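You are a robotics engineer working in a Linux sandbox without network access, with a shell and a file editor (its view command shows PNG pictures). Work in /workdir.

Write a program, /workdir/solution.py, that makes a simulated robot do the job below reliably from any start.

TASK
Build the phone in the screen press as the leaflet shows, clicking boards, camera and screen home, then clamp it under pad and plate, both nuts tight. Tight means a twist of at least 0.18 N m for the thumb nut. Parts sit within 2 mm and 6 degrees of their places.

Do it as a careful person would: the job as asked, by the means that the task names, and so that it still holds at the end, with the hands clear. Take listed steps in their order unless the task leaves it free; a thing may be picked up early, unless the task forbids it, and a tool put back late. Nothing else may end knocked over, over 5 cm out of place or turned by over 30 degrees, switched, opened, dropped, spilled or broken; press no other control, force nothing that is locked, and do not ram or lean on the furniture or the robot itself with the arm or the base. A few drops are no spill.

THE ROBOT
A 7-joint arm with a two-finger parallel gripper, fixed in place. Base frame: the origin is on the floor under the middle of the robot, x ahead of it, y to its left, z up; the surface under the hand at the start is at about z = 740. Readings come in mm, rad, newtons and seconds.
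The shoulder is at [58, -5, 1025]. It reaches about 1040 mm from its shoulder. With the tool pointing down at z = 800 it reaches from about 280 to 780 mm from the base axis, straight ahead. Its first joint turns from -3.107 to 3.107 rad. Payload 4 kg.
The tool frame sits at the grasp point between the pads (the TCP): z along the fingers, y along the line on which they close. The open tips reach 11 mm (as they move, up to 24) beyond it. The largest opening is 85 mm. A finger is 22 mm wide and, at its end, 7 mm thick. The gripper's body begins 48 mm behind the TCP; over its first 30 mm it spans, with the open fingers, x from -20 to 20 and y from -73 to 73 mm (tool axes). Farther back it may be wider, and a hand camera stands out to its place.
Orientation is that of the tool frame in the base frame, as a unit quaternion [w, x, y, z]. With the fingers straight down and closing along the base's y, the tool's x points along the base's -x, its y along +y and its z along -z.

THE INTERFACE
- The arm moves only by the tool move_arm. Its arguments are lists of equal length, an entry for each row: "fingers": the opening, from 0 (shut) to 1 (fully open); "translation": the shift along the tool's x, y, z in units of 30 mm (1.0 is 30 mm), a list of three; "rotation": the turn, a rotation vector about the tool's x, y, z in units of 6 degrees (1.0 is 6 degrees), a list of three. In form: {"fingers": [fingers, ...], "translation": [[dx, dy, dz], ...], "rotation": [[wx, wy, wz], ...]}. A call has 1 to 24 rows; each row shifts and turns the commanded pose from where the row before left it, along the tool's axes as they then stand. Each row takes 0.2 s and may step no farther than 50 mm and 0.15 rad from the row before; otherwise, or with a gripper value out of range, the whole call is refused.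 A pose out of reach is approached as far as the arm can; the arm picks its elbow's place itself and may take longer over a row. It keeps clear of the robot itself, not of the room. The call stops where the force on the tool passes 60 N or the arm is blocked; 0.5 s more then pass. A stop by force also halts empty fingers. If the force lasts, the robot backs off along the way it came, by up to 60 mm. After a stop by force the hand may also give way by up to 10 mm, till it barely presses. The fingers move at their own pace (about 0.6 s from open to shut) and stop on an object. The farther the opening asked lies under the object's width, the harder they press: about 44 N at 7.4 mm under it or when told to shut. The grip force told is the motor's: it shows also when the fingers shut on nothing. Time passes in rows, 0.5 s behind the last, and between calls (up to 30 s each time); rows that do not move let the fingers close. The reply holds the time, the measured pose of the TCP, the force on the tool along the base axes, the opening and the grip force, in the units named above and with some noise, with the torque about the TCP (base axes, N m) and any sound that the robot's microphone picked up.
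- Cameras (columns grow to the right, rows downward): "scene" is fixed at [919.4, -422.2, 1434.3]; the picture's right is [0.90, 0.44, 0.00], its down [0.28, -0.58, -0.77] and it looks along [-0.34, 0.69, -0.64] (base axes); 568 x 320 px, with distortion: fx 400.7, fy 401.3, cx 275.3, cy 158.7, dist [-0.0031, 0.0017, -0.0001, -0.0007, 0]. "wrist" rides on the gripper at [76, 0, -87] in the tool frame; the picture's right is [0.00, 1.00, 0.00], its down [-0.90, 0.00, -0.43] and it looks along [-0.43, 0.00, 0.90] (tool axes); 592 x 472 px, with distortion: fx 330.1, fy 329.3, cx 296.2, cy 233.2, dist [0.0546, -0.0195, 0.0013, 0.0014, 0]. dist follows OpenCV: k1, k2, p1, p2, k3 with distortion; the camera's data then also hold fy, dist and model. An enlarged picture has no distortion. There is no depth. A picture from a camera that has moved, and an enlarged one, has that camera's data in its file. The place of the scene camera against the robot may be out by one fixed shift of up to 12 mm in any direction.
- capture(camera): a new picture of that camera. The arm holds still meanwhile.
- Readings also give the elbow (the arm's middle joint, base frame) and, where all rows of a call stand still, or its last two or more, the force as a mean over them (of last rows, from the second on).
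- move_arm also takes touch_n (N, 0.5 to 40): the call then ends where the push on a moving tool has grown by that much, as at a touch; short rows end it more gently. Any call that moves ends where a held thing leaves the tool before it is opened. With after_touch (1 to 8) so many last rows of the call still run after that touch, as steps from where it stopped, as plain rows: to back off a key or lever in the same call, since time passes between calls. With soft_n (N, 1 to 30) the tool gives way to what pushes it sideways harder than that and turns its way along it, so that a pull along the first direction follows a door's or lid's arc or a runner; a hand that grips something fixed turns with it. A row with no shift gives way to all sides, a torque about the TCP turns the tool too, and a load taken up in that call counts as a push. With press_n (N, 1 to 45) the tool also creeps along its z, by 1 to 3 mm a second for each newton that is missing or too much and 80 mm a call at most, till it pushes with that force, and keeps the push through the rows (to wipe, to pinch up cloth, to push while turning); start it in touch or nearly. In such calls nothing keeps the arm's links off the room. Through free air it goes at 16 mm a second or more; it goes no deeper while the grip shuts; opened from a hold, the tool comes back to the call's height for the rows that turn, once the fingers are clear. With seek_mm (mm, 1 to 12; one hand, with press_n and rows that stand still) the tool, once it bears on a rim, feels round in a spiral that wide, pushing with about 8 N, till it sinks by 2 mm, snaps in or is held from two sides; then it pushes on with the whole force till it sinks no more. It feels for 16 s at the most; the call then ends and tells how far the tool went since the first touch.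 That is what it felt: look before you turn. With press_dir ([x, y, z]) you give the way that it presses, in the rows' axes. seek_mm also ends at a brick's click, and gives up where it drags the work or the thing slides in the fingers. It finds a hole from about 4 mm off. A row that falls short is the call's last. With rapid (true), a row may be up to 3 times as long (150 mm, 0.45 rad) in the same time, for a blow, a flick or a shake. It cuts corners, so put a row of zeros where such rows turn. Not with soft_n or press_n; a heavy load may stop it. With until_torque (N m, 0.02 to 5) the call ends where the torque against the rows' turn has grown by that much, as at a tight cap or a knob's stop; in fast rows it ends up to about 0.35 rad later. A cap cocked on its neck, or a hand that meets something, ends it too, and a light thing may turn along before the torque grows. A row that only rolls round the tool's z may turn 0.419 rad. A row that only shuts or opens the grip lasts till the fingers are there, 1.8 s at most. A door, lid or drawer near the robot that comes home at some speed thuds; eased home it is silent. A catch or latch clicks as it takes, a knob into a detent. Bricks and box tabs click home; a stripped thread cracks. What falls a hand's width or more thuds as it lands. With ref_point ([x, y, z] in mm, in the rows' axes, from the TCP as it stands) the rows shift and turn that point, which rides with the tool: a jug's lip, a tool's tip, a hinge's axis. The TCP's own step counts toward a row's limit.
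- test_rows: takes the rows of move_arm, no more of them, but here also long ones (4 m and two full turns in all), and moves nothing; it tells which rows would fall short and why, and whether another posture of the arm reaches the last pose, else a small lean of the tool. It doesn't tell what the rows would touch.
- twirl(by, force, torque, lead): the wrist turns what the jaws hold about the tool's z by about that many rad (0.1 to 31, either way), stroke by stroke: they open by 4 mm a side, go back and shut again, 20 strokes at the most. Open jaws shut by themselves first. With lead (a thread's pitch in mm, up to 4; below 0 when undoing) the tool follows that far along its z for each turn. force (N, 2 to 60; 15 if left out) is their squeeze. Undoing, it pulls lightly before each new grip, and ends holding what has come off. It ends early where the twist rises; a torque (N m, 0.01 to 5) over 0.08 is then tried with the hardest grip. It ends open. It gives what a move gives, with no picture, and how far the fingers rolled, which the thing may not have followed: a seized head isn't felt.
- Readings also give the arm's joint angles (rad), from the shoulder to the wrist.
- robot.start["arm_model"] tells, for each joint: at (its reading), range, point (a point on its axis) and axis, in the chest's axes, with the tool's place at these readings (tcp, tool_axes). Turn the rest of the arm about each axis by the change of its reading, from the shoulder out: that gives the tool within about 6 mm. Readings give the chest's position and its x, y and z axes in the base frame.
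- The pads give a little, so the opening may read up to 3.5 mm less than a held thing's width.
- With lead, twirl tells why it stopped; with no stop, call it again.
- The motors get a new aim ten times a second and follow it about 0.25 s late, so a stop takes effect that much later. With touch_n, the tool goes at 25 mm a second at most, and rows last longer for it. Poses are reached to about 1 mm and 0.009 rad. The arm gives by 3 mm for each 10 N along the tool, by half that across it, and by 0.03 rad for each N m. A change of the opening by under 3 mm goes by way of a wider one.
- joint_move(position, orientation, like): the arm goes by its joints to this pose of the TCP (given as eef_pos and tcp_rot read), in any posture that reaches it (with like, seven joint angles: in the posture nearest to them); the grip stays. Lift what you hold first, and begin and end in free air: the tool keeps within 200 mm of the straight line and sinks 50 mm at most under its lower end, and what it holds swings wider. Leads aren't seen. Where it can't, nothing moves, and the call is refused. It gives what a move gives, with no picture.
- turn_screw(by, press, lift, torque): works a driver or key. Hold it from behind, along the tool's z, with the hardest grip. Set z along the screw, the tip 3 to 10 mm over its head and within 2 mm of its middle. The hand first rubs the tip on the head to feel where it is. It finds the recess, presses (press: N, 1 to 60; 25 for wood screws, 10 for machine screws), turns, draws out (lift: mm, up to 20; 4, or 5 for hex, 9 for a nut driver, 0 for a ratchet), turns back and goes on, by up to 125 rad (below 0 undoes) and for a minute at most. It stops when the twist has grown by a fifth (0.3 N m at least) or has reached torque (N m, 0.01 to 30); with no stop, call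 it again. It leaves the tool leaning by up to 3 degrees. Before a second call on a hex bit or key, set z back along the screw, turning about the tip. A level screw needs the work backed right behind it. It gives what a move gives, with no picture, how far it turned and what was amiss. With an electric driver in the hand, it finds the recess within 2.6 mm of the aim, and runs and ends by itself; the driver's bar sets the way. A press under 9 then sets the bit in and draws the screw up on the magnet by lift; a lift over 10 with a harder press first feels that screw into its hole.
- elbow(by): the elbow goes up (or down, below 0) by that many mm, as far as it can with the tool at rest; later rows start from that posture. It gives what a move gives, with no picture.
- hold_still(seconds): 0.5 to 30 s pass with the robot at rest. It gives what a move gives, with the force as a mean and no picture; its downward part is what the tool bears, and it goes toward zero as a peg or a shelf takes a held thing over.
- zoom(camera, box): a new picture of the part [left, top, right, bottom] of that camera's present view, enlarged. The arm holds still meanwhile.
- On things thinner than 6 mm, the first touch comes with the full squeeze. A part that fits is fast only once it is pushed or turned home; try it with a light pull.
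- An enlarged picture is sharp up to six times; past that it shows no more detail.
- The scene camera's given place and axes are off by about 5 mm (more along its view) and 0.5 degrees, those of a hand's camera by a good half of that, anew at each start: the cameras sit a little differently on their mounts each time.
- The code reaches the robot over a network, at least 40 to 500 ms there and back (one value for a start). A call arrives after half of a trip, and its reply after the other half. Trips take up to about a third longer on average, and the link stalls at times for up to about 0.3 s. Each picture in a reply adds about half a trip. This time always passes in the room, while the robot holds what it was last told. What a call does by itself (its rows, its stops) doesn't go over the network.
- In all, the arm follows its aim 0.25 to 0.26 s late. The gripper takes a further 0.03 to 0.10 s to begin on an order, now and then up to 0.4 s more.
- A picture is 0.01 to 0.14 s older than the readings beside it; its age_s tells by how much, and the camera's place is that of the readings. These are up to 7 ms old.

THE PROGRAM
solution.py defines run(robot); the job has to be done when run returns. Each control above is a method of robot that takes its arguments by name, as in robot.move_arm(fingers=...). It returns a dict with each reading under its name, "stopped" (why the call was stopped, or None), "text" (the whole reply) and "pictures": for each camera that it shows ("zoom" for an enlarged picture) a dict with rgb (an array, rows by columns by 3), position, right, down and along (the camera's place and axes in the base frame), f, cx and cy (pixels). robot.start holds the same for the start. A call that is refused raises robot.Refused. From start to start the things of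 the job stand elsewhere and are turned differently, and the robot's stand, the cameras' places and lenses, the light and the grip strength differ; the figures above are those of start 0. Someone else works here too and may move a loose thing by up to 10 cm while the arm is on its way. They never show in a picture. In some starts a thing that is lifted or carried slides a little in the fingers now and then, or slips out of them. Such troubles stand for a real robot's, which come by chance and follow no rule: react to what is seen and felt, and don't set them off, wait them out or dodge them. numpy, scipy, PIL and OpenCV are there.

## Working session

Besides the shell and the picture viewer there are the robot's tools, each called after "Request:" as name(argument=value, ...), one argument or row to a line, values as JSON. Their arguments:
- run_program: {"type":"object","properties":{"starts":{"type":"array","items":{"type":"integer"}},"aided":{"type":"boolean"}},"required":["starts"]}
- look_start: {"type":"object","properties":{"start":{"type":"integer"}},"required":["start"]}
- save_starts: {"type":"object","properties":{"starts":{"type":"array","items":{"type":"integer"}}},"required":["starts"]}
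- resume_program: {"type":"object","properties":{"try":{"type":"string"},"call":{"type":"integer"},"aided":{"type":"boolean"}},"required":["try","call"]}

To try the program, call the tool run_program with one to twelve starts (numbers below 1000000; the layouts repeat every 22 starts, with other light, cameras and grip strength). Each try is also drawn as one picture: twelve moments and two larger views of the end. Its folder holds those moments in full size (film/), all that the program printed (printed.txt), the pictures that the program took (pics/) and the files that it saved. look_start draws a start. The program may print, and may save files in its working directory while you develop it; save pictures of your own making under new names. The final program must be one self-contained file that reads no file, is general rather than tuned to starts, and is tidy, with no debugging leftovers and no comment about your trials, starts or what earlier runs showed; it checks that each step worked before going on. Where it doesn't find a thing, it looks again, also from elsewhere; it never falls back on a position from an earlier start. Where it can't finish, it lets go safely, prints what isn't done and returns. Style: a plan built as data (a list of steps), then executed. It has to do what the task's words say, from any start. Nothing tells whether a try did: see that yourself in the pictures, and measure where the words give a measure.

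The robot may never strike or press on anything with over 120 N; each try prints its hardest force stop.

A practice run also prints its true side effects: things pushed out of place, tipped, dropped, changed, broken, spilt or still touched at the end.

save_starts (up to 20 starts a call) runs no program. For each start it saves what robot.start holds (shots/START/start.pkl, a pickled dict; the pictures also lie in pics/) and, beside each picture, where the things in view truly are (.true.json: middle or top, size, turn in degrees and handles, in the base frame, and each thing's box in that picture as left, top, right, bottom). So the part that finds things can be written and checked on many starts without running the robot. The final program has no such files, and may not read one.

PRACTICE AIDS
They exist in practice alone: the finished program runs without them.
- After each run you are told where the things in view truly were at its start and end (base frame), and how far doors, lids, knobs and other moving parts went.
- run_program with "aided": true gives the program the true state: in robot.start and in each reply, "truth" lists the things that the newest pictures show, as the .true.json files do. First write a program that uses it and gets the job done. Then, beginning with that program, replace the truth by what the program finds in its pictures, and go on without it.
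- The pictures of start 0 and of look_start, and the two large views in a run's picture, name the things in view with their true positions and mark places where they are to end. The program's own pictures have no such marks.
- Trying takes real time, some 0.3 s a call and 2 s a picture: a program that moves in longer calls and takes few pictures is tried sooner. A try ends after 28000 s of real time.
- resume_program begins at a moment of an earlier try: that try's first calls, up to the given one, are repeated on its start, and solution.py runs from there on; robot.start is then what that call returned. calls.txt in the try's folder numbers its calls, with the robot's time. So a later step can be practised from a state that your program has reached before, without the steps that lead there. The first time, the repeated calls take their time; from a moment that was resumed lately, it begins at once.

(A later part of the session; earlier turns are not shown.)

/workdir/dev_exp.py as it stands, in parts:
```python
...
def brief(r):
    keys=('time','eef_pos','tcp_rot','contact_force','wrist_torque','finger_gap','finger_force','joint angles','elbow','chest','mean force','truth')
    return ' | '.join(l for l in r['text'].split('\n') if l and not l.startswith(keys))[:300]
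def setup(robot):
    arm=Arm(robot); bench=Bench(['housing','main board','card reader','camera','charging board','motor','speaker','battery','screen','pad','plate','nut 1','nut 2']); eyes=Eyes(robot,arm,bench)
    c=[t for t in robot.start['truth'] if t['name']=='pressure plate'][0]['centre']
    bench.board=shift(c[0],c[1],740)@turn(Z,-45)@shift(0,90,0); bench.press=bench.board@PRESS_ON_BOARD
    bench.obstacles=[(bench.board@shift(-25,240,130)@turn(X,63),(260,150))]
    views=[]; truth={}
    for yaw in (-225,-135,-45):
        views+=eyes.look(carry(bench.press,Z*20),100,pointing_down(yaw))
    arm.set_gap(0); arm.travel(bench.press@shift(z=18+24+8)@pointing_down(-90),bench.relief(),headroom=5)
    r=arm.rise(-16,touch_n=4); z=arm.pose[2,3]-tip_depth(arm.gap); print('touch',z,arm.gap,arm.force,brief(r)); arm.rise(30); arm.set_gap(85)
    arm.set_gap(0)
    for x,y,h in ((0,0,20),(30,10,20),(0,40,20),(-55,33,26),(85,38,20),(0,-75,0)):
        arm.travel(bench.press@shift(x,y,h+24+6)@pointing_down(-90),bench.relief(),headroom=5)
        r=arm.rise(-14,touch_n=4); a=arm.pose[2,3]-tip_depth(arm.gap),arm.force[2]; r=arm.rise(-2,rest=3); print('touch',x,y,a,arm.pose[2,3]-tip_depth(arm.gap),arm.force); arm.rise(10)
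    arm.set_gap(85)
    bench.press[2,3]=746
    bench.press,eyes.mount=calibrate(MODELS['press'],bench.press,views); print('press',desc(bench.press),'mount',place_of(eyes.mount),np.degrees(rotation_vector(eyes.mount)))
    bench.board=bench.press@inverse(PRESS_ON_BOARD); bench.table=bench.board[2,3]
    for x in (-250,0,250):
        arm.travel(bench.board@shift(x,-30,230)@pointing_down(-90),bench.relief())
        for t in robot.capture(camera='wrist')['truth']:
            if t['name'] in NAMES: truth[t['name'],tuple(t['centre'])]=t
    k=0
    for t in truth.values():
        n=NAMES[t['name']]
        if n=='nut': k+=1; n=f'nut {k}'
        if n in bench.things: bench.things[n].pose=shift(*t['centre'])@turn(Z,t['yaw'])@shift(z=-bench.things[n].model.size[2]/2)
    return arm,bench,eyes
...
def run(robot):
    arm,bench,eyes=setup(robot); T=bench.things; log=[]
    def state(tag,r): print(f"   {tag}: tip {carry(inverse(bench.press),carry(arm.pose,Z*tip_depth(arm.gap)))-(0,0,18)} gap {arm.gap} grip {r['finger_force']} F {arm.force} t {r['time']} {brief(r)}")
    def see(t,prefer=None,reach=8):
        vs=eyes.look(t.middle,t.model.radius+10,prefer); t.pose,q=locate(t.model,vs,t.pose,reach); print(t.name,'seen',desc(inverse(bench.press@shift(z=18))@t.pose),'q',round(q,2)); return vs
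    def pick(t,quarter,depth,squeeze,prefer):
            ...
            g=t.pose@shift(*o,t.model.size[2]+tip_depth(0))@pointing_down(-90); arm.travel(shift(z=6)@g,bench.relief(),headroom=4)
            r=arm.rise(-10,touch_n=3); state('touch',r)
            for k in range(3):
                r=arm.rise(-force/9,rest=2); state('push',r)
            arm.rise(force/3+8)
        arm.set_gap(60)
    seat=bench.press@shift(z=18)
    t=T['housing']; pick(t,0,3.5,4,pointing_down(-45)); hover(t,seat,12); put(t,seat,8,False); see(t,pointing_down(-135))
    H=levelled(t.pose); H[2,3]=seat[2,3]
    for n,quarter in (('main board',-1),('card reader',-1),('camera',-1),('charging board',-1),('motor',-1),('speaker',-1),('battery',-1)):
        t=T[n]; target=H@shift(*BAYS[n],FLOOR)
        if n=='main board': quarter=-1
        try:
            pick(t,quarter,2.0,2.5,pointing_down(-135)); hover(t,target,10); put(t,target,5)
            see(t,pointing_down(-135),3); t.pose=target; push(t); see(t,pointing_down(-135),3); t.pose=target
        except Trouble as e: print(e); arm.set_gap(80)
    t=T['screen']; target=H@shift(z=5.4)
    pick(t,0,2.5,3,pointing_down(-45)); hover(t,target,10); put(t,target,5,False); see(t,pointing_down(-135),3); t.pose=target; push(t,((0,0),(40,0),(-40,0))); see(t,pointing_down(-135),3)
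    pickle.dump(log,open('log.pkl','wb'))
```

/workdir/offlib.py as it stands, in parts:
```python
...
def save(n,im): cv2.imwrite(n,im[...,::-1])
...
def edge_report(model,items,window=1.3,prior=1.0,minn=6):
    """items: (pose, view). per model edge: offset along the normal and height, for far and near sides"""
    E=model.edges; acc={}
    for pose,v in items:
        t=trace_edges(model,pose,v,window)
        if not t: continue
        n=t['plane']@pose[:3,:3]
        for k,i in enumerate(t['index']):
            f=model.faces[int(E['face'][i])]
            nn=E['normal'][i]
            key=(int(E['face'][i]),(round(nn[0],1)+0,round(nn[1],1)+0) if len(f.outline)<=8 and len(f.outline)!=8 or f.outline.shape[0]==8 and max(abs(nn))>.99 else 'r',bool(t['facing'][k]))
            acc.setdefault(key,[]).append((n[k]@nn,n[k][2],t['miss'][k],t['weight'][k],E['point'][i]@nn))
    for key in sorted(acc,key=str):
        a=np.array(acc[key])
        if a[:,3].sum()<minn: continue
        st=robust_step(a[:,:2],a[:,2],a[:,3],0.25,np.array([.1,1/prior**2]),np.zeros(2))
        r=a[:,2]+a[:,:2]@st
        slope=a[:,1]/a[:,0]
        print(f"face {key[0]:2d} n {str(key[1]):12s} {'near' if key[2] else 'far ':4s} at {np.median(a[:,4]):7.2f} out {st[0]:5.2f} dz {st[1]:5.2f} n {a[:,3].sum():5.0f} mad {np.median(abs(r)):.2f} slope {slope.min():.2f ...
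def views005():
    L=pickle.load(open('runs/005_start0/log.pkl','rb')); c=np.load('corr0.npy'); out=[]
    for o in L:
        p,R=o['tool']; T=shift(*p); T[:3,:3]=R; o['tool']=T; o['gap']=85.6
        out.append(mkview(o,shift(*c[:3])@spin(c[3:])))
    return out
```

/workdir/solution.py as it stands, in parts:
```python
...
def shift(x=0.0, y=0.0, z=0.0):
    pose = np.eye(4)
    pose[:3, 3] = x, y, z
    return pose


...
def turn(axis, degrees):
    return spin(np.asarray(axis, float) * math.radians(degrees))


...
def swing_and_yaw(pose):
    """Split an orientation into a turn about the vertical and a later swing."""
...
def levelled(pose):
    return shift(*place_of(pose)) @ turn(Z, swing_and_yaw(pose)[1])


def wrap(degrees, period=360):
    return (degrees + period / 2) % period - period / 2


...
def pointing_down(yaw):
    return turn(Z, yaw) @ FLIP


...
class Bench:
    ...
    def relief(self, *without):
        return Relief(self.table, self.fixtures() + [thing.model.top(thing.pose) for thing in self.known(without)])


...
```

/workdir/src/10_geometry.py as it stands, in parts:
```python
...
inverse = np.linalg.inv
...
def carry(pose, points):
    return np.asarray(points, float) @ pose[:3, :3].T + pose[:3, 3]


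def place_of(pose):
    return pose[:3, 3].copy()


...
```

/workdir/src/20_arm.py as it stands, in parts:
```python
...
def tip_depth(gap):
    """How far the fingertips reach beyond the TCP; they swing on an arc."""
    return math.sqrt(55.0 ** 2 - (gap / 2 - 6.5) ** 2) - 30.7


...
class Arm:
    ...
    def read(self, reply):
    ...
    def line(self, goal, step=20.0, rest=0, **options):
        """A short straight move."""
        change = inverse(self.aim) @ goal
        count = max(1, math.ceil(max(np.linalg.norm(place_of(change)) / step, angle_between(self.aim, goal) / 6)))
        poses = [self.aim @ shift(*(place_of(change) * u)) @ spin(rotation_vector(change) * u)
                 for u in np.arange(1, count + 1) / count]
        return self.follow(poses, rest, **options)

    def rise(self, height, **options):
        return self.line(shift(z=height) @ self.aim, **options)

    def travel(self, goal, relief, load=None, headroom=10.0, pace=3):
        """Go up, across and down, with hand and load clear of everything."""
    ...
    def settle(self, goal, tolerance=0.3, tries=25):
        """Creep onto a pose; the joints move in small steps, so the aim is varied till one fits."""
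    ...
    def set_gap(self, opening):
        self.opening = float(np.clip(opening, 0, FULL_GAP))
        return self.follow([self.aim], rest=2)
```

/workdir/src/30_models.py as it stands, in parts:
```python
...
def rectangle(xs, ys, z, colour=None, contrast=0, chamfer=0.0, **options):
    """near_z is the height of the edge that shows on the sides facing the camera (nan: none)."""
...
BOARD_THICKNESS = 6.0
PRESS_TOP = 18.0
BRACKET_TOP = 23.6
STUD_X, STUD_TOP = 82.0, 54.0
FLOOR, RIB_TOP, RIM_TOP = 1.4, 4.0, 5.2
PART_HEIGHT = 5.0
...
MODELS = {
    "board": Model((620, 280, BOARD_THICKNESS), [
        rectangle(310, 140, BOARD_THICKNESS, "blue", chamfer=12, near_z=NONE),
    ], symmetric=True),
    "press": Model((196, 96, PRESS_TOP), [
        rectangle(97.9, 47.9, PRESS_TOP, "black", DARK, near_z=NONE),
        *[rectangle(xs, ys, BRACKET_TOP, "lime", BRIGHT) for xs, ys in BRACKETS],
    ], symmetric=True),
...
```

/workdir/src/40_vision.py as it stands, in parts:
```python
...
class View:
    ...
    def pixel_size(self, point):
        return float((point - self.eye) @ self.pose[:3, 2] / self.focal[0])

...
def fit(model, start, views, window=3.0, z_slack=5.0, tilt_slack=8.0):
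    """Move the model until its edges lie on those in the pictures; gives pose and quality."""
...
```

```bash
cd /workdir && sed -E 's/joints allow a turn[^]]*\]//; s/stopped in row.*/TOUCH/' runs/012_start4/printed.txt | head -75 | cut -c1-150
```

```text
touch 765.9736327402234 0.2 [-0.6 -0.9  1.5]  | TOUCH
touch 0 0 (np.float64(765.8677979576147), np.float64(0.2)) 765.7677979576148 [-0.7  -0.36  2.  ]
touch 30 10 (np.float64(765.9677979576147), np.float64(0.5)) 765.7677979576148 [ 0.27 -1.12  2.76]
touch 0 40 (np.float64(765.9677979576147), np.float64(1.3)) 765.8677979576147 [-0.53 -0.56  3.37]
touch -55 33 (np.float64(769.9677979576147), np.float64(0.7)) 769.8677979576147 [-1.38 -1.27  4.47]
touch 85 38 (np.float64(765.9677979576147), np.float64(0.4)) 765.9677979576147 [0.69 0.4  3.02]
touch 0 -75 (np.float64(745.7677979576148), np.float64(0.4)) 745.7677979576148 [-0.31 -1.25  3.34]
press [575.8  342.09 746.  ] yaw -44.9 tilt 0.0 mount [-0.2   1.96  2.14] [ 0.02  0.18 -0.37]
housing seen [-204.98   50.49  -17.88] yaw -0.0 tilt 0.3 q 0.77
   miss [-0.13  0.31  0.46]
   closed: tip [-205.27   50.71  -15.67] gap 59.8 grip 14.2 F [0.24 0.11 0.07] t 94.6 
   lifted: tip [-204.92   50.78   -0.17] gap 59.8 grip 13.7 F [0.2 0.5 0.7] t 95.6 
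   in hand change [ 0.11 -0.08  0.21] yaw -0.0 tilt 0.4 q 0.74 gap 59.8
   miss [-0.22 -0.04 -0.08]
   down: tip [-0.85  1.41  3.93] gap 59.8 grip 14.4 F [-1.1  0.6 -0.5] t 105.0  | TOUCH
   part off [-0.57  1.41  1.72] yaw -0.0 tilt 0.1
   opened: tip [-0.71  0.41  5.69] gap 65.2 grip 0.0 F [ 0.12  0.04 -0.1 ] t 106.5 
housing seen [-0.05  0.69  2.26] yaw -0.0 tilt 0.3 q 0.77
main board seen [-363.27 -153.85  -23.77] yaw 2.1 tilt 0.3 q 0.72
   miss [0.04 0.   0.28]
   closed: tip [-363.22 -152.51  -19.16] gap 32.2 grip 0.1 F [0.43 0.21 1.81] t 127.8 
   lifted: tip [-362.68 -153.96   -4.96] gap 32.2 grip 0.0 F [ 0.6  0.1 -0.9] t 128.7 
   in hand change [ 0.   -1.11 -0.01] yaw -2.3 tilt 1.2 q 0.1 gap 32.2
   miss [-0.12  0.1   0.13]
   down: tip [41.68 -5.61  6.74] gap 32.2 grip 0.6 F [ 0.3 -0.4  1.1] t 140.6  | TOUCH
   part off [-0.07  0.48  0.73] yaw -0.0 tilt 0.3
   wiggled: tip [41.13 -5.99  6.84] gap 32.2 grip 0.1 F [-0.29  0.53  0.68] t 143.7 
   part off [-0.61  0.11  0.83] yaw -0.0 tilt 0.2
   opened: tip [40.5  -6.06  7.04] gap 37.1 grip 0.0 F [ 0.1   0.18 -0.04] t 145.3 
main board seen [42.24 -6.18  3.16] yaw 2.6 tilt 6.0 q 0.16
   touch: tip [41.47 -7.23  3.97] gap 0.2 grip 30.9 F [-0.6  0.2  0.4] t 156.3  | TOUCH
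   push: tip [41.49 -6.76  3.87] gap 0.2 grip 31.1 F [-1.02 -0.77  4.19] t 157.6 
   push: tip [41.49 -6.48  3.77] gap 0.2 grip 30.6 F [-2.12 -1.71  7.58] t 158.9 
   push: tip [41.52 -6.39  3.57] gap 0.2 grip 30.5 F [-2.67 -1.61 11.48] t 160.3 
main board seen [42.67 -6.32  3.85] yaw 4.1 tilt 8.5 q 0.16
card reader seen [ 239.62 -135.12  -10.56] yaw 180.0 tilt 2.1 q 0.87
   miss [ 0.16 -0.3  -0.51]
   closed: tip [ 239.92 -134.88   -6.5 ] gap 14.2 grip 1.0 F [-0.19  0.09  1.26] t 183.2 
   lifted: tip [ 240.27 -135.66    1.  ] gap 13.9 grip 0.1 F [-0.1 -0.5  0.8] t 184.4  | TOUCH
   in hand change [-0.26  2.6  -0.02] yaw 0.4 tilt 0.1 q 0.08 gap 13.9
   miss [-0.02 -0.1   0.24]
   down: tip [32.59 21.06  7.  ] gap 13.9 grip 0.0 F [-0.4 -0.2  0.8] t 201.3  | TOUCH
   part off [-0.02 -0.26  1.54] yaw 0.0 tilt 0.2
   wiggled: tip [32.33 21.39  6.9 ] gap 13.9 grip 0.1 F [0.7  0.08 1.36] t 204.5 
   part off [-0.28  0.08  1.44] yaw 0.0 tilt 0.1
   opened: tip [32.26 21.32  6.98] gap 19.1 grip 0.1 F [ 0.03 -0.12  0.52] t 205.8 
card reader seen [32.59 21.44  0.61] yaw 0.2 tilt 0.7 q 0.22
   touch: tip [31.6  19.65  7.19] gap 0.0 grip 30.7 F [-0.7  0.5 -0.1] t 214.9  | TOUCH
   push: tip [31.81 19.96  6.99] gap 0.0 grip 31.5 F [-0.69 -0.56  2.46] t 216.2 
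   push: tip [31.81 20.1   6.89] gap 0.0 grip 30.8 F [-2.71 -1.77  6.91] t 217.6 
   push: tip [31.71 20.52  6.79] gap 0.0 grip 30.6 F [-4.09 -2.77 10.17] t 218.9 
card reader seen [33.3  21.63  1.02] yaw 0.6 tilt 6.0 q 0.25
camera seen [ 189.95 -135.01  -11.04] yaw 180.0 tilt 1.3 q 0.81
   miss [-0.15 -0.06 -0.34]
   closed: tip [ 189.91 -135.22   -8.37] gap 16.4 grip 9.2 F [-0.24  0.05 -0.14] t 238.6 
   lifted: tip [ 190.49 -135.46    6.23] gap 16.4 grip 9.0 F [-0.6 -0.3  0.3] t 239.5 
   in hand change [ 0.39 -0.3   0.02] yaw 0.9 tilt 0.1 q 0.69 gap 16.4
   miss [ 0.11  0.21 -0.34]
   down: tip [51.24 21.52  7.43] gap 16.4 grip 9.6 F [-0.9 -1.5  2.4] t 248.4  | TOUCH
   part off [-0.07  0.65  3.36] yaw 0.0 tilt 0.0
   wiggled: tip [51.73 20.88  7.53] gap 16.4 grip 9.4 F [-0.18  0.22  0.73] t 251.5 
   part off [0.42 0.02 3.46] yaw 0.0 tilt 0.0
   opened: tip [51.59 20.45  7.6 ] gap 22.4 grip 0.0 F [0.13 0.06 0.19] t 253.3 
camera seen [51.71 20.63  5.66] yaw 180.0 tilt 2.4 q 0.84
   touch: tip [52.84 19.14  9.19] gap 0.0 grip 33.5 F [-0.2  0.4 -0.1] t 262.9  | heard: snap | TOUCH
   push: tip [52.45 20.78  8.89] gap 0.0 grip 31.0 F [ 0.41 -0.5   2.91] t 264.2 
   push: tip [52.45 20.78  8.79] gap 0.0 grip 31.0 F [-2.5  -1.85  7.19] t 265.6 
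   push: tip [52.43 20.83  8.69] gap 0.0 grip 30.7 F [-3.69 -3.34 11.29] t 266.9 
camera seen [51.14 21.12  4.91] yaw 0.0 tilt 3.1 q 0.76
charging board seen [ 140.13 -134.91  -10.88] yaw -0.4 tilt 3.2 q 0.65
   miss [ 0.36 -0.01  0.07]
   closed: tip [ 140.2  -134.49   -6.17] gap 16.4 grip 0.0 F [0.25 0.22 1.98] t 301.0 
   lifted: tip [ 139.49 -135.2     6.83] gap 16.4 grip 0.1 F [-0.4 -0.6  0.3] t 302.0 
   in hand change [ 1.29 -0.42  0.  ] yaw -0.0 tilt 0.0 q 0.09 gap 16.4
   miss [-0.08 -0.19  0.32]
```

```bash
cd /workdir && sed -E 's/joints allow a turn[^]]*\]//; s/stopped in row.*/TOUCH/' runs/012_start4/printed.txt | tail -n +76 | grep -v "push\|wiggled\|part off" | cut -c1-130 | head -50; ls runs/012_start4/pics | tail -60 | grep png | head -3
```

```text
   down: tip [-49.55   2.79   6.93] gap 16.4 grip 0.1 F [0.6 0.  1.2] t 318.1  | TOUCH
   opened: tip [-50.61   2.29   7.06] gap 21.3 grip 0.0 F [ 0.04 -0.15  0.09] t 322.7 
charging board seen [-50.08   2.27   1.94] yaw 0.0 tilt 2.8 q 0.32
   touch: tip [-50.37   2.9    5.49] gap 0.0 grip 33.0 F [-0.2  0.7  0.3] t 332.8  | TOUCH
charging board seen [-49.98   1.58   1.51] yaw -0.5 tilt 6.4 q 0.34
motor seen [214.89 -80.15 -10.35] yaw -180.0 tilt 0.7 q 0.88
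   miss [ 0.25 -0.19 -0.36]
   closed: tip [215.48 -79.67  -6.27] gap 16.9 grip 0.1 F [ 0.4  -0.35  2.13] t 356.6 
   lifted: tip [215.46 -80.28   6.63] gap 16.9 grip 0.1 F [-0.3  0.  -0.7] t 357.5 
   in hand change [ 0.07 -2.58  0.02] yaw 0.7 tilt 0.2 q 0.2 gap 16.9
   miss [ 0.21  0.09 -0.06]
   down: tip [-49.81  22.15   7.03] gap 16.9 grip 0.1 F [-0.3 -0.1  0.8] t 365.9  | TOUCH
   opened: tip [-50.88  21.82   7.27] gap 21.7 grip 0.1 F [ 0.03 -0.12  0.05] t 370.5 
motor seen [-51.21  22.33   2.38] yaw 56.3 tilt 4.0 q 0.35
   touch: tip [-49.53  19.32   7.09] gap 0.0 grip 31.3 F [0.1 0.3 2. ] t 380.2  | TOUCH
motor seen [-50.87  21.64   1.23] yaw -0.6 tilt 6.5 q 0.46
speaker seen [164.78 -79.97 -10.76] yaw -0.0 tilt 0.4 q 0.9
   miss [ 0.2  -0.    0.05]
   closed: tip [164.69 -79.79  -6.86] gap 17.1 grip 0.1 F [-0.48  0.05  2.15] t 410.1 
   lifted: tip [165.23 -79.03   7.34] gap 17.1 grip 0.0 F [ 0.8  0.8 -0.5] t 411.8 
   in hand change [ 0.59 -0.95  0.02] yaw 0.1 tilt 0.3 q 0.18 gap 17.1
   miss [-0.32  0.25 -0.46]
   down: tip [-50.   -19.     7.03] gap 16.7 grip 0.0 F [-0.6  0.5  1.5] t 424.4  | TOUCH
   opened: tip [-49.35 -18.69   7.39] gap 22.2 grip 0.0 F [-0.29  0.12  0.01] t 428.8 
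speaker seen [-49.45 -18.61   2.23] yaw 89.8 tilt 6.8 q 0.18
   touch: tip [-49.78 -19.74   7.27] gap 0.2 grip 31.0 F [-0.3  1.1  1.4] t 438.6  | TOUCH
speaker seen [-49.33 -17.9    2.17] yaw 89.5 tilt 7.0 q 0.17
battery seen [-149.16 -168.77  -15.74] yaw 30.6 tilt 12.2 q 0.88
   miss [-0.08  0.34  0.52]
   closed: tip [-149.91 -169.51  -11.85] gap 57.5 grip 2.3 F [-1.08 -0.38  2.51] t 465.7 
   lifted: tip [-148.54 -168.64    2.14] gap 57.0 grip 0.0 F [0.1 0.8 0.7] t 466.6 
   in hand change [-0.32 -0.03 -0.03] yaw -0.7 tilt 0.4 q 0.06 gap 57.0
   miss [-0.19 -0.29 -0.16]
   down: tip [-7.05  1.48  5.39] gap 57.0 grip 0.0 F [0.1 0.2 1.5] t 485.4  | TOUCH
   opened: tip [-7.43  1.18  7.08] gap 62.5 grip 0.1 F [-0.07  0.05  0.1 ] t 490.1 
battery seen [-10.1    1.92   6.09] yaw -89.5 tilt 0.1 q 0.3
   touch: tip [-5.65 -1.17  3.78] gap 0.1 grip 30.7 F [ 0.4 -0.3  1.6] t 500.2  | TOUCH
battery seen [-9.75  2.89  6.02] yaw -89.6 tilt 0.1 q 0.29
screen seen [-204.58  -37.36  -14.22] yaw 0.0 tilt 0.5 q 0.65
   miss [ 0.02 -0.21  0.39]
   closed: tip [-204.46  -37.57  -12.  ] gap 60.1 grip 7.0 F [ 0.1   0.3  -0.02] t 526.5 
   lifted: tip [-204.47  -37.99    2.5 ] gap 60.1 grip 8.0 F [-0.8  0.3 -0.1] t 527.4 
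   in hand change [ 0.63 -0.69  0.05] yaw 0.6 tilt 1.4 q 0.55 gap 60.1
   miss [ 0.37 -0.25  0.18]
   down: tip [0.19 0.52 9.4 ] gap 60.1 grip 10.7 F [ 0.3 -0.1 -0.2] t 547.4  | TOUCH
   opened: tip [ 0.26  0.57 10.97] gap 65.5 grip 0.1 F [-0.33 -0.13 -0.02] t 548.9 
screen seen [0.55 0.28 7.18] yaw 0.5 tilt 0.5 q 0.58
   touch: tip [ 1.58 -0.14 11.99] gap 0.0 grip 31.2 F [-0.8 -1.1  0.6] t 560.0  | TOUCH
   touch: tip [41.84 -0.89 11.79] gap 0.0 grip 31.3 F [-0.3  0.2  1.2] t 567.3  | TOUCH
   touch: tip [-37.25  -1.45  11.89] gap 0.0 grip 30.7 F [ 0.3 -0.2  0.8] t 575.1  | TOUCH
299_zoom.png
301_zoom.png
303_zoom.png
```

```bash
cd /workdir && python3 -c "
from offlib import *
L=pickle.load(open('runs/012_start4/log.pkl','rb'))
ims=[(np.clip(l[1],0,1)*255).astype(np.uint8) for l in L]
ims=[cv2.resize(i,(444,354),interpolation=cv2.INTER_AREA) for i in ims]
save('v/a.png',np.vstack([np.hstack(ims[i:i+3]) for i in (0,3,6)]))"
```

```text
(no output)
```

View /workdir/v/a.png

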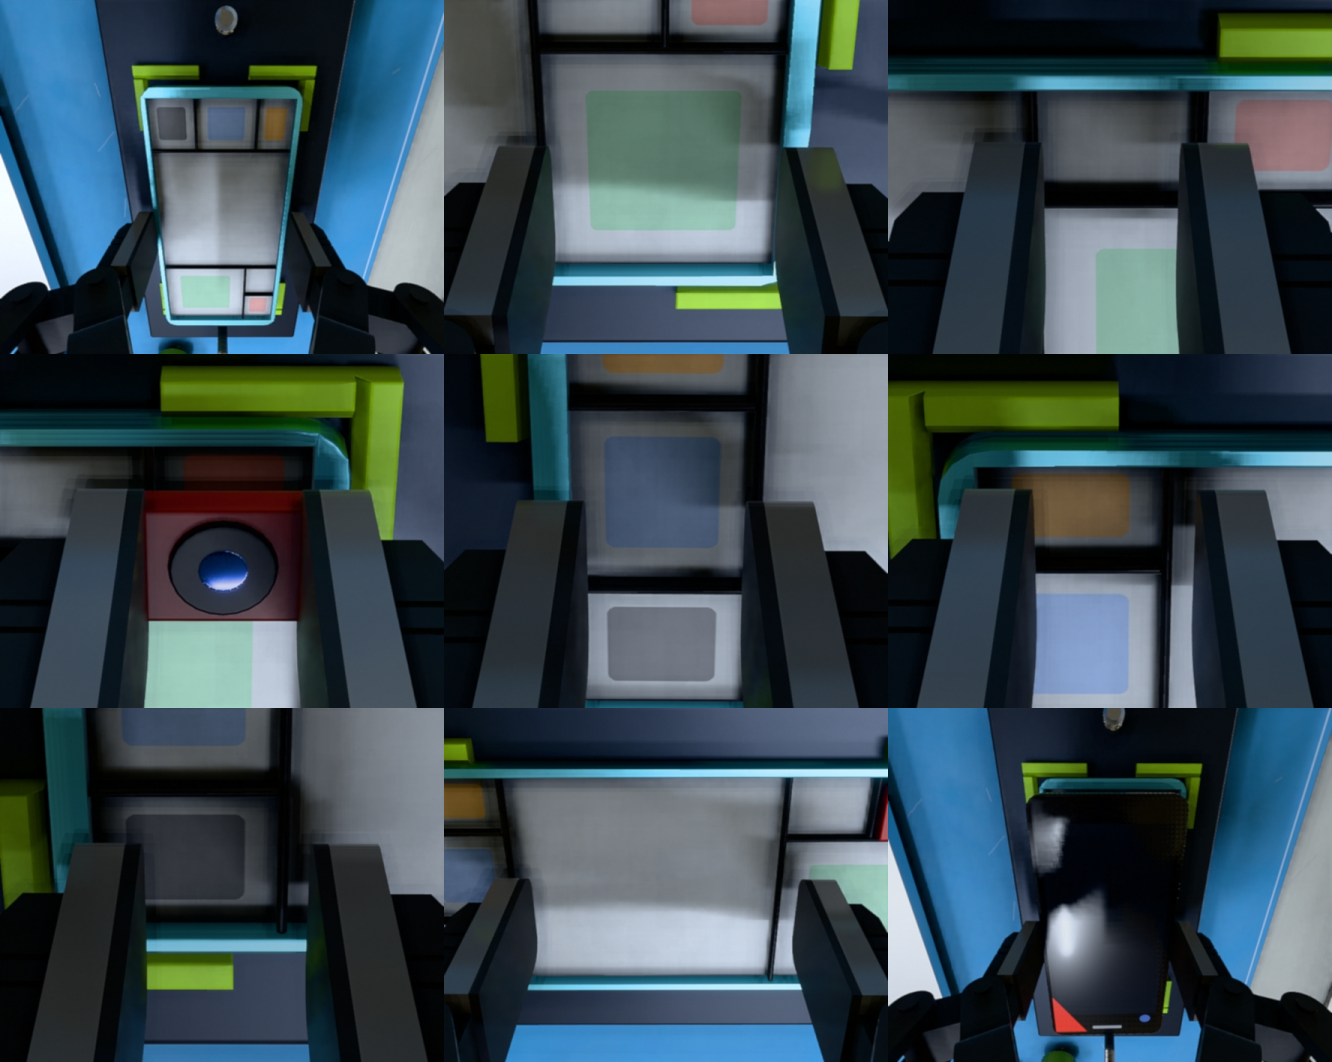

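```bash
cd /workdir
python3 - <<'E'
s=open('src/30_models.py').read()
s=s.replace("PRESS_TOP = 18.0","PRESS_TOP = 20.0").replace("BRACKET_TOP = 23.6","BRACKET_TOP = 24.0")
s=s.replace("rectangle(97.9, 47.9, PRESS_TOP,","rectangle(97.7, 47.7, PRESS_TOP - 1.5,")
s=s.replace("rectangle(xs, ys, BRACKET_TOP, \"lime\"","rectangle(xs, ys, BRACKET_TOP - 0.4, \"lime\"")
s=s.replace("FLOOR, RIB_TOP, RIM_TOP = 1.4, 4.0, 5.2","FLOOR, RIB_TOP, RIM_TOP = 2.0, 4.0, 5.3")
open('src/30_models.py','w').write(s)
s=open('src/20_arm.py').read()
s=s.replace("- 30.7","- 30.85")
open('src/20_arm.py','w').write(s)
s=open('dev_exp.py').read()
a=s.index("    arm.set_gap(0)\n    for x,y,h"); b=s.index("    bench.press,eyes.mount")
s=s[:a]+"    bench.press[2,3]=z-PRESS_TOP\n"+s[b:]
s=s.replace("shift(z=18+24+8)","shift(z=20+24+8)").replace("(0,0,18)","(0,0,20)").replace("shift(z=18)","shift(z=20)")
s=s.replace("'truth')\n    return","'truth','joints allow')\n    return").replace("startswith(keys))[:300]","startswith(keys))[:60]")
a=s.index("    H=levelled(t.pose)")
s=s[:a]+'''    H=levelled(t.pose); H[2,3]=seat[2,3]
    arm.set_gap(0)
    for x,y,yaw in ((23.1,-8,-90),(-39.2,0,0),(-8,0,0),(42,12.45,0),(0,29,0)):
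        arm.travel(H@shift(x,y,8+24)@pointing_down(yaw),bench.relief(),headroom=2); r=arm.rise(-12,touch_n=3); r=arm.rise(-1,rest=2); state('rib',r); arm.rise(8)
    for n in ('motor','card reader','charging board','main board'):
        t=T[n]; see(t,pointing_down(-135)); t.pose=levelled(t.pose); t.pose[2,3]=round(t.pose[2,3]-753)*(n=='main board')+753 if n!='main board' else 740
        if abs(wrap(swing_and_yaw(t.pose)[1]+45))>90: t.pose=t.pose@turn(Z,180)
        w=t.model.size[0]
        for depth in (3.0,2.6,2.3,2.0):
            g=t.pose@shift(z=5-depth+tip_depth(w))@pointing_down(-90)
            arm.set_gap(w+6)
            if depth==3: arm.travel(shift(z=15)@g,bench.relief(),headroom=5); arm.line(g,touch_n=6)
            arm.settle(g,0.2); d0=t.pose[2,3]+5-arm.pose[2,3]+tip_depth(w)
            r=arm.set_gap(w-2.5); print(n,'depth',round(d0,2),'then',round(t.pose[2,3]+5-arm.pose[2,3]+tip_depth(arm.gap),2),'gap',arm.gap,'grip',r['finger_force'],arm.force)
            if r['finger_force']>4:
                r=arm.set_gap(w-6); print('      harder',round(t.pose[2,3]+5-arm.pose[2,3]+tip_depth(arm.gap),2),'gap',arm.gap,'grip',r['finger_force'],arm.force)
        arm.set_gap(w+8); arm.rise(15)
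'''
open('dev_exp.py','w').write(s)
E
cat src/*.py dev_exp.py > solution.py
```

```text
(no output)
```

Request:
run_program(
  starts=[4],
  aided=true,
)

```text
start 4: the program ran to its end; ended at 481 s after 428 calls; force stops 0; side effects: none; picture: runs/013_start4/film.png
truly, at the start (base frame, mm): phone housing middle [467.0, 523.0, 749.0], turned -45.0 degrees; card reader middle [651.0, 78.0, 756.0], turned -45.0 degrees; loudspeaker middle [636.0, 170.0, 756.0], turned -45.0 degrees; vibration motor middle [672.0, 134.0, 756.0], turned -45.0 degrees; phone battery middle [351.0, 329.0, 751.0], turned -15.0 degrees; foam pad middle [849.0, 203.0, 750.0], turned -123.0 degrees; pressure plate middle [484.0, 251.0, 757.0], turned -45.0 degrees; main board middle [210.0, 491.0, 743.0], turned -43.0 degrees; charging board middle [580.0, 148.0, 756.0], turned -45.0 degrees; selfie camera middle [615.0, 113.0, 756.0], turned -45.0 degrees; new screen middle [404.0, 461.0, 753.0], turned -45.0 degrees; thumb nut middle [651.0, 215.0, 754.0], turned -88.0 degrees; thumb nut middle [780.0, 293.0, 751.0], turned -167.0 degrees; blue job board middle [548.0, 315.0, 746.0], turned -45.0 degrees; screen press middle [576.0, 343.0, 773.0], turned -45.0 degrees
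truly, at the end (base frame, mm): phone housing middle [577.0, 343.0, 769.0], turned -45.0 degrees; card reader middle [649.0, 76.0, 756.0], turned -45.0 degrees; loudspeaker middle [636.0, 170.0, 756.0], turned -45.0 degrees; vibration motor middle [672.0, 134.0, 756.0], turned -45.0 degrees; phone battery middle [351.0, 329.0, 751.0], turned -15.0 degrees; foam pad middle [849.0, 203.0, 750.0], turned -123.0 degrees; pressure plate middle [484.0, 251.0, 757.0], turned -45.0 degrees; main board middle [211.0, 491.0, 743.0], turned -43.0 degrees; charging board middle [580.0, 148.0, 756.0], turned -46.0 degrees; selfie camera middle [615.0, 113.0, 756.0], turned -45.0 degrees; new screen middle [404.0, 461.0, 753.0], turned -45.0 degrees; thumb nut middle [651.0, 215.0, 754.0], turned -88.0 degrees; thumb nut middle [780.0, 294.0, 751.0], turned -168.0 degrees; microfibre cloth middle [51.0, 774.0, 758.0]; blue job board middle [548.0, 315.0, 746.0], turned -45.0 degrees; screen press middle [576.0, 343.0, 773.0], turned -45.0 degrees
en [0.24 0.11 0.35] yaw 0.2 tilt 0.2 q 0.83
   rib: tip [22.39 -7.83  3.91] gap 0.0 grip 29.7 F [-0.06 -0.14  1.06] t 101.0 
   rib: tip [-39.39   0.54   4.11] gap 0.0 grip 30.9 F [-0.39 -0.37  2.  ] t 107.8 
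   rib: tip [-8.08 -0.2   1.51] gap 0.0 grip 31.3 F [-0.33 -0.46  1.96] t 112.5 
   rib: tip [42.13 11.55  3.61] gap 0.0 grip 29.7 F [-0.53 -0.37  3.52] t 117.2 
   rib: tip [ 0.83 30.07  4.81] gap 0.0 grip 29.5 F [-0.27 -0.35  1.51] t 121.8 
motor seen [215.06 -79.72 -12.79] yaw 180.0 tilt 1.4 q 0.8
motor depth 3.06 then 3.37 gap 19.0 grip 8.3 [-0.05  0.12 -0.05]
      harder 3.37 gap 19.0 grip 22.4 [-0.03  0.11 -0.22]
motor depth 2.86 then 2.76 gap 19.2 grip 10.0 [0.1  0.12 0.12]
      harder 2.76 gap 19.2 grip 23.0 [-0.07  0.06  0.08]
motor depth 1.76 then 1.75 gap 19.6 grip 9.6 [ 0.03 -0.1   0.04]
      harder 1.75 gap 19.6 grip 23.0 [ 0.37 -0.11  0.13]
motor depth 1.66 then 0.13 gap 16.3 grip 0.1 [-0.02 -0.1   2.31]
card reader seen [ 239.9 -134.6  -12.5] yaw -0.3 tilt 1.5 q 0.89
card reader depth 3.12 then 3.12 gap 16.8 grip 7.5 [-0.11 -0.12 -0.16]
      harder 3.12 gap 16.8 grip 22.3 [-0.04  0.11  0.12]
card reader depth 2.82 then 2.72 gap 16.7 grip 10.0 [-0.17  0.04  0.08]
      harder 2.72 gap 16.7 grip 22.7 [-0.07  0.07  0.13]
card reader depth 2.62 then 2.62 gap 16.7 grip 9.7 [-0.02  0.12 -0.24]
      harder 2.52 gap 16.7 grip 22.6 [-0.27 -0.13 -0.28]
card reader depth 1.82 then 0.35 gap 13.9 grip 0.1 [-0.97 -0.29  2.6 ]
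charging board seen [ 140.39 -134.67  -12.7 ] yaw -0.4 tilt 3.2 q 0.7
charging board depth 3.36 then 3.35 gap 19.5 grip 8.4 [ 0.08  0.09 -0.01]
      harder 3.35 gap 19.5 grip 22.4 [ 0.02 -0.12 -0.12]
charging board depth 2.76 then 2.75 gap 19.7 grip 9.2 [0.14 0.04 0.15]
      harder 2.75 gap 19.7 grip 23.0 [-0.06  0.03 -0.07]
charging board depth 2.56 then 2.65 gap 19.5 grip 9.5 [-0.13  0.2  -0.22]
      harder 2.65 gap 19.5 grip 22.8 [ 0.08 -0.13  0.02]
charging board depth 2.26 then 2.26 gap 19.2 grip 9.7 [0.07 0.06 0.06]
      harder 2.26 gap 19.2 grip 22.6 [ 0.23 -0.22 -0.03]
main board seen [-363.28 -154.29  -25.77] yaw 2.1 tilt 0.3 q 0.76
main board depth 2.74 then 2.61 gap 35.3 grip 9.1 [ 0.   -0.01  0.18]
      harder 2.51 gap 35.3 grip 23.5 [0.06 0.17 0.05]
main board depth 2.24 then 0.09 gap 32.4 grip 0.5 [0.11 0.01 2.86]
main board depth 2.14 then 0.27 gap 32.6 grip 0.0 [ 0.15 -0.6   3.72]
main board depth 2.44 then 2.53 gap 35.1 grip 9.4 [ 0.1  -0.04 -0.03]
      harder 2.53 gap 35.1 grip 22.8 [0.08 0.08 0.1 ]
```

```bash
cd /workdir && cat runs/013_start4/printed.txt | cut -c1-140 | head -36
```

```text
touch 766.32951391648 0.1 [0.  0.3 0.7] stopped in row 1: the force on the tool changed by as much a
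press [575.79 342.01 746.33] yaw -45.0 tilt 0.0 mount [-0.27  2.02  1.54] [-0.01  0.18 -0.28]
housing seen [-204.96   50.24  -19.88] yaw -0.1 tilt 0.3 q 0.81
   miss [-0.04 -0.29  0.07]
   closed: tip [-204.67   50.09  -17.78] gap 60.1 grip 13.9 F [0.1  0.01 0.11] t 55.8 
   lifted: tip [-205.38   48.96   -4.18] gap 60.1 grip 13.6 F [-0.9 -0.6 -0.8] t 56.7 
   in hand change [-0.14 -0.47  0.11] yaw 0.4 tilt 0.3 q 0.77 gap 60.1
   miss [0.24 0.98 0.62]
   down: tip [0.6  0.61 1.82] gap 60.1 grip 14.0 F [0.8 0.2 0.5] t 86.4 stopped in row 1: the force on the tool changed by as much a
   part off [ 0.31  0.62 -0.28] yaw -0.1 tilt 0.1
   opened: tip [0.53 0.54 3.01] gap 65.2 grip 0.1 F [-0.07  0.    0.04] t 87.7 
housing seen [0.24 0.11 0.35] yaw 0.2 tilt 0.2 q 0.83
   rib: tip [22.39 -7.83  3.91] gap 0.0 grip 29.7 F [-0.06 -0.14  1.06] t 101.0 
   rib: tip [-39.39   0.54   4.11] gap 0.0 grip 30.9 F [-0.39 -0.37  2.  ] t 107.8 
   rib: tip [-8.08 -0.2   1.51] gap 0.0 grip 31.3 F [-0.33 -0.46  1.96] t 112.5 
   rib: tip [42.13 11.55  3.61] gap 0.0 grip 29.7 F [-0.53 -0.37  3.52] t 117.2 
   rib: tip [ 0.83 30.07  4.81] gap 0.0 grip 29.5 F [-0.27 -0.35  1.51] t 121.8 
motor seen [215.06 -79.72 -12.79] yaw 180.0 tilt 1.4 q 0.8
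motor depth 3.06 then 3.37 gap 19.0 grip 8.3 [-0.05  0.12 -0.05]
      harder 3.37 gap 19.0 grip 22.4 [-0.03  0.11 -0.22]
motor depth 2.86 then 2.76 gap 19.2 grip 10.0 [0.1  0.12 0.12]
      harder 2.76 gap 19.2 grip 23.0 [-0.07  0.06  0.08]
motor depth 1.76 then 1.75 gap 19.6 grip 9.6 [ 0.03 -0.1   0.04]
      harder 1.75 gap 19.6 grip 23.0 [ 0.37 -0.11  0.13]
motor depth 1.66 then 0.13 gap 16.3 grip 0.1 [-0.02 -0.1   2.31]
card reader seen [ 239.9 -134.6  -12.5] yaw -0.3 tilt 1.5 q 0.89
card reader depth 3.12 then 3.12 gap 16.8 grip 7.5 [-0.11 -0.12 -0.16]
      harder 3.12 gap 16.8 grip 22.3 [-0.04  0.11  0.12]
card reader depth 2.82 then 2.72 gap 16.7 grip 10.0 [-0.17  0.04  0.08]
      harder 2.72 gap 16.7 grip 22.7 [-0.07  0.07  0.13]
card reader depth 2.62 then 2.62 gap 16.7 grip 9.7 [-0.02  0.12 -0.24]
      harder 2.52 gap 16.7 grip 22.6 [-0.27 -0.13 -0.28]
card reader depth 1.82 then 0.35 gap 13.9 grip 0.1 [-0.97 -0.29  2.6 ]
charging board seen [ 140.39 -134.67  -12.7 ] yaw -0.4 tilt 3.2 q 0.7
charging board depth 3.36 then 3.35 gap 19.5 grip 8.4 [ 0.08  0.09 -0.01]
      harder 3.35 gap 19.5 grip 22.4 [ 0.02 -0.12 -0.12]
```

```bash
cd /workdir
sed -i 's/FLOOR, RIB_TOP, RIM_TOP = 2.0, 4.0, 5.3/FLOOR, RIB_TOP, RIM_TOP = 2.0, 4.3, 5.3/' src/30_models.py
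python3 - <<'E'
s=open('/workdir/offlib.py').read()
s=s.replace("(round(nn[0],1)+0,round(nn[1],1)+0)","(float(round(nn[0],1))+0,float(round(nn[1],1))+0)")
open('/workdir/offlib.py','w').write(s)
E
cat > t5.py <<'E'
from offlib import *
import sys
vs=views005()
B=shift(646.7,271.85,0)@turn(Z,-45)@shift(0,-40,0)
P={'housing':(-205.5,90,746),'motor':(215,-40,753),'speaker':(165,-40,753),'charging board':(140,-95,753),'camera':(190,-95,753),'card reader':(240,-95,753),'plate':(0,-90,753)}
rows=[]
for n in sys.argv[1:]:
    m=MODELS[n]; g=B@shift(*P[n])
    use=[v for v in vs if v.read(v.open,carry(g,[[0,0,5]]))[0]>.9 and v.pixel_size(place_of(g))<(0.4 if m.radius<20 else .5)]
    pose,q=fit(m,g,use,1.5,.001,.001); print(n,len(use),carry(inverse(B),place_of(pose)),swing_and_yaw(pose)[1],q)
    use.sort(key=lambda v:v.pixel_size(place_of(g)))
    k=min(280/(m.size[0]+8),14); row=[]
    for v in use[:4]:
        w,h=m.size[:2]+8; k=330/w
        xs=(np.arange(330)+.5)/k-w/2; ys=h/2-(np.arange(int(h*k))+.5)/k
        G=np.dstack([*np.meshgrid(xs,ys),np.full((len(ys),len(xs)),m.size[2])])
        im=(np.clip(v.read(v.rgb,carry(pose,G)),0,1)**.7*255).astype(np.uint8).copy()
        e=carry(inverse(pose),v.eye)
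        for f in m.faces:
            if f.edges:
                o=f.outline+(e[:2]-f.outline)*(m.size[2]-f.z)/(e[2]-f.z)
                cv2.polylines(im,[(np.c_[(o[:,0]+w/2)*k-.5,(h/2-o[:,1])*k-.5]*16).astype(np.int32)],True,(255,0,255),1,cv2.LINE_AA,4)
        cv2.putText(im,str(e.round()),(3,12),0,.4,(255,255,255)); row.append(im)
    while len(row)<4: row.append(row[0]*0)
    rows.append(np.hstack(row))
save('v/a.png',np.vstack(rows))
E
python3 t5.py motor speaker "charging board" camera "card reader"
```

```text
motor 6 [214.97 -40.11 753.  ] -44.84392923672772 0.7614045389456091
speaker 6 [164.96 -40.1  753.  ] -44.993319924539314 0.8723748467052354
charging board 6 [140.39 -94.95 753.  ] -45.10722248531644 0.6567633357870569
camera 6 [190.   -95.06 753.  ] -45.197140987199084 0.8314247816543299
card reader 6 [239.95 -95.07 753.  ] -45.247748164338965 0.7735413430749626
```

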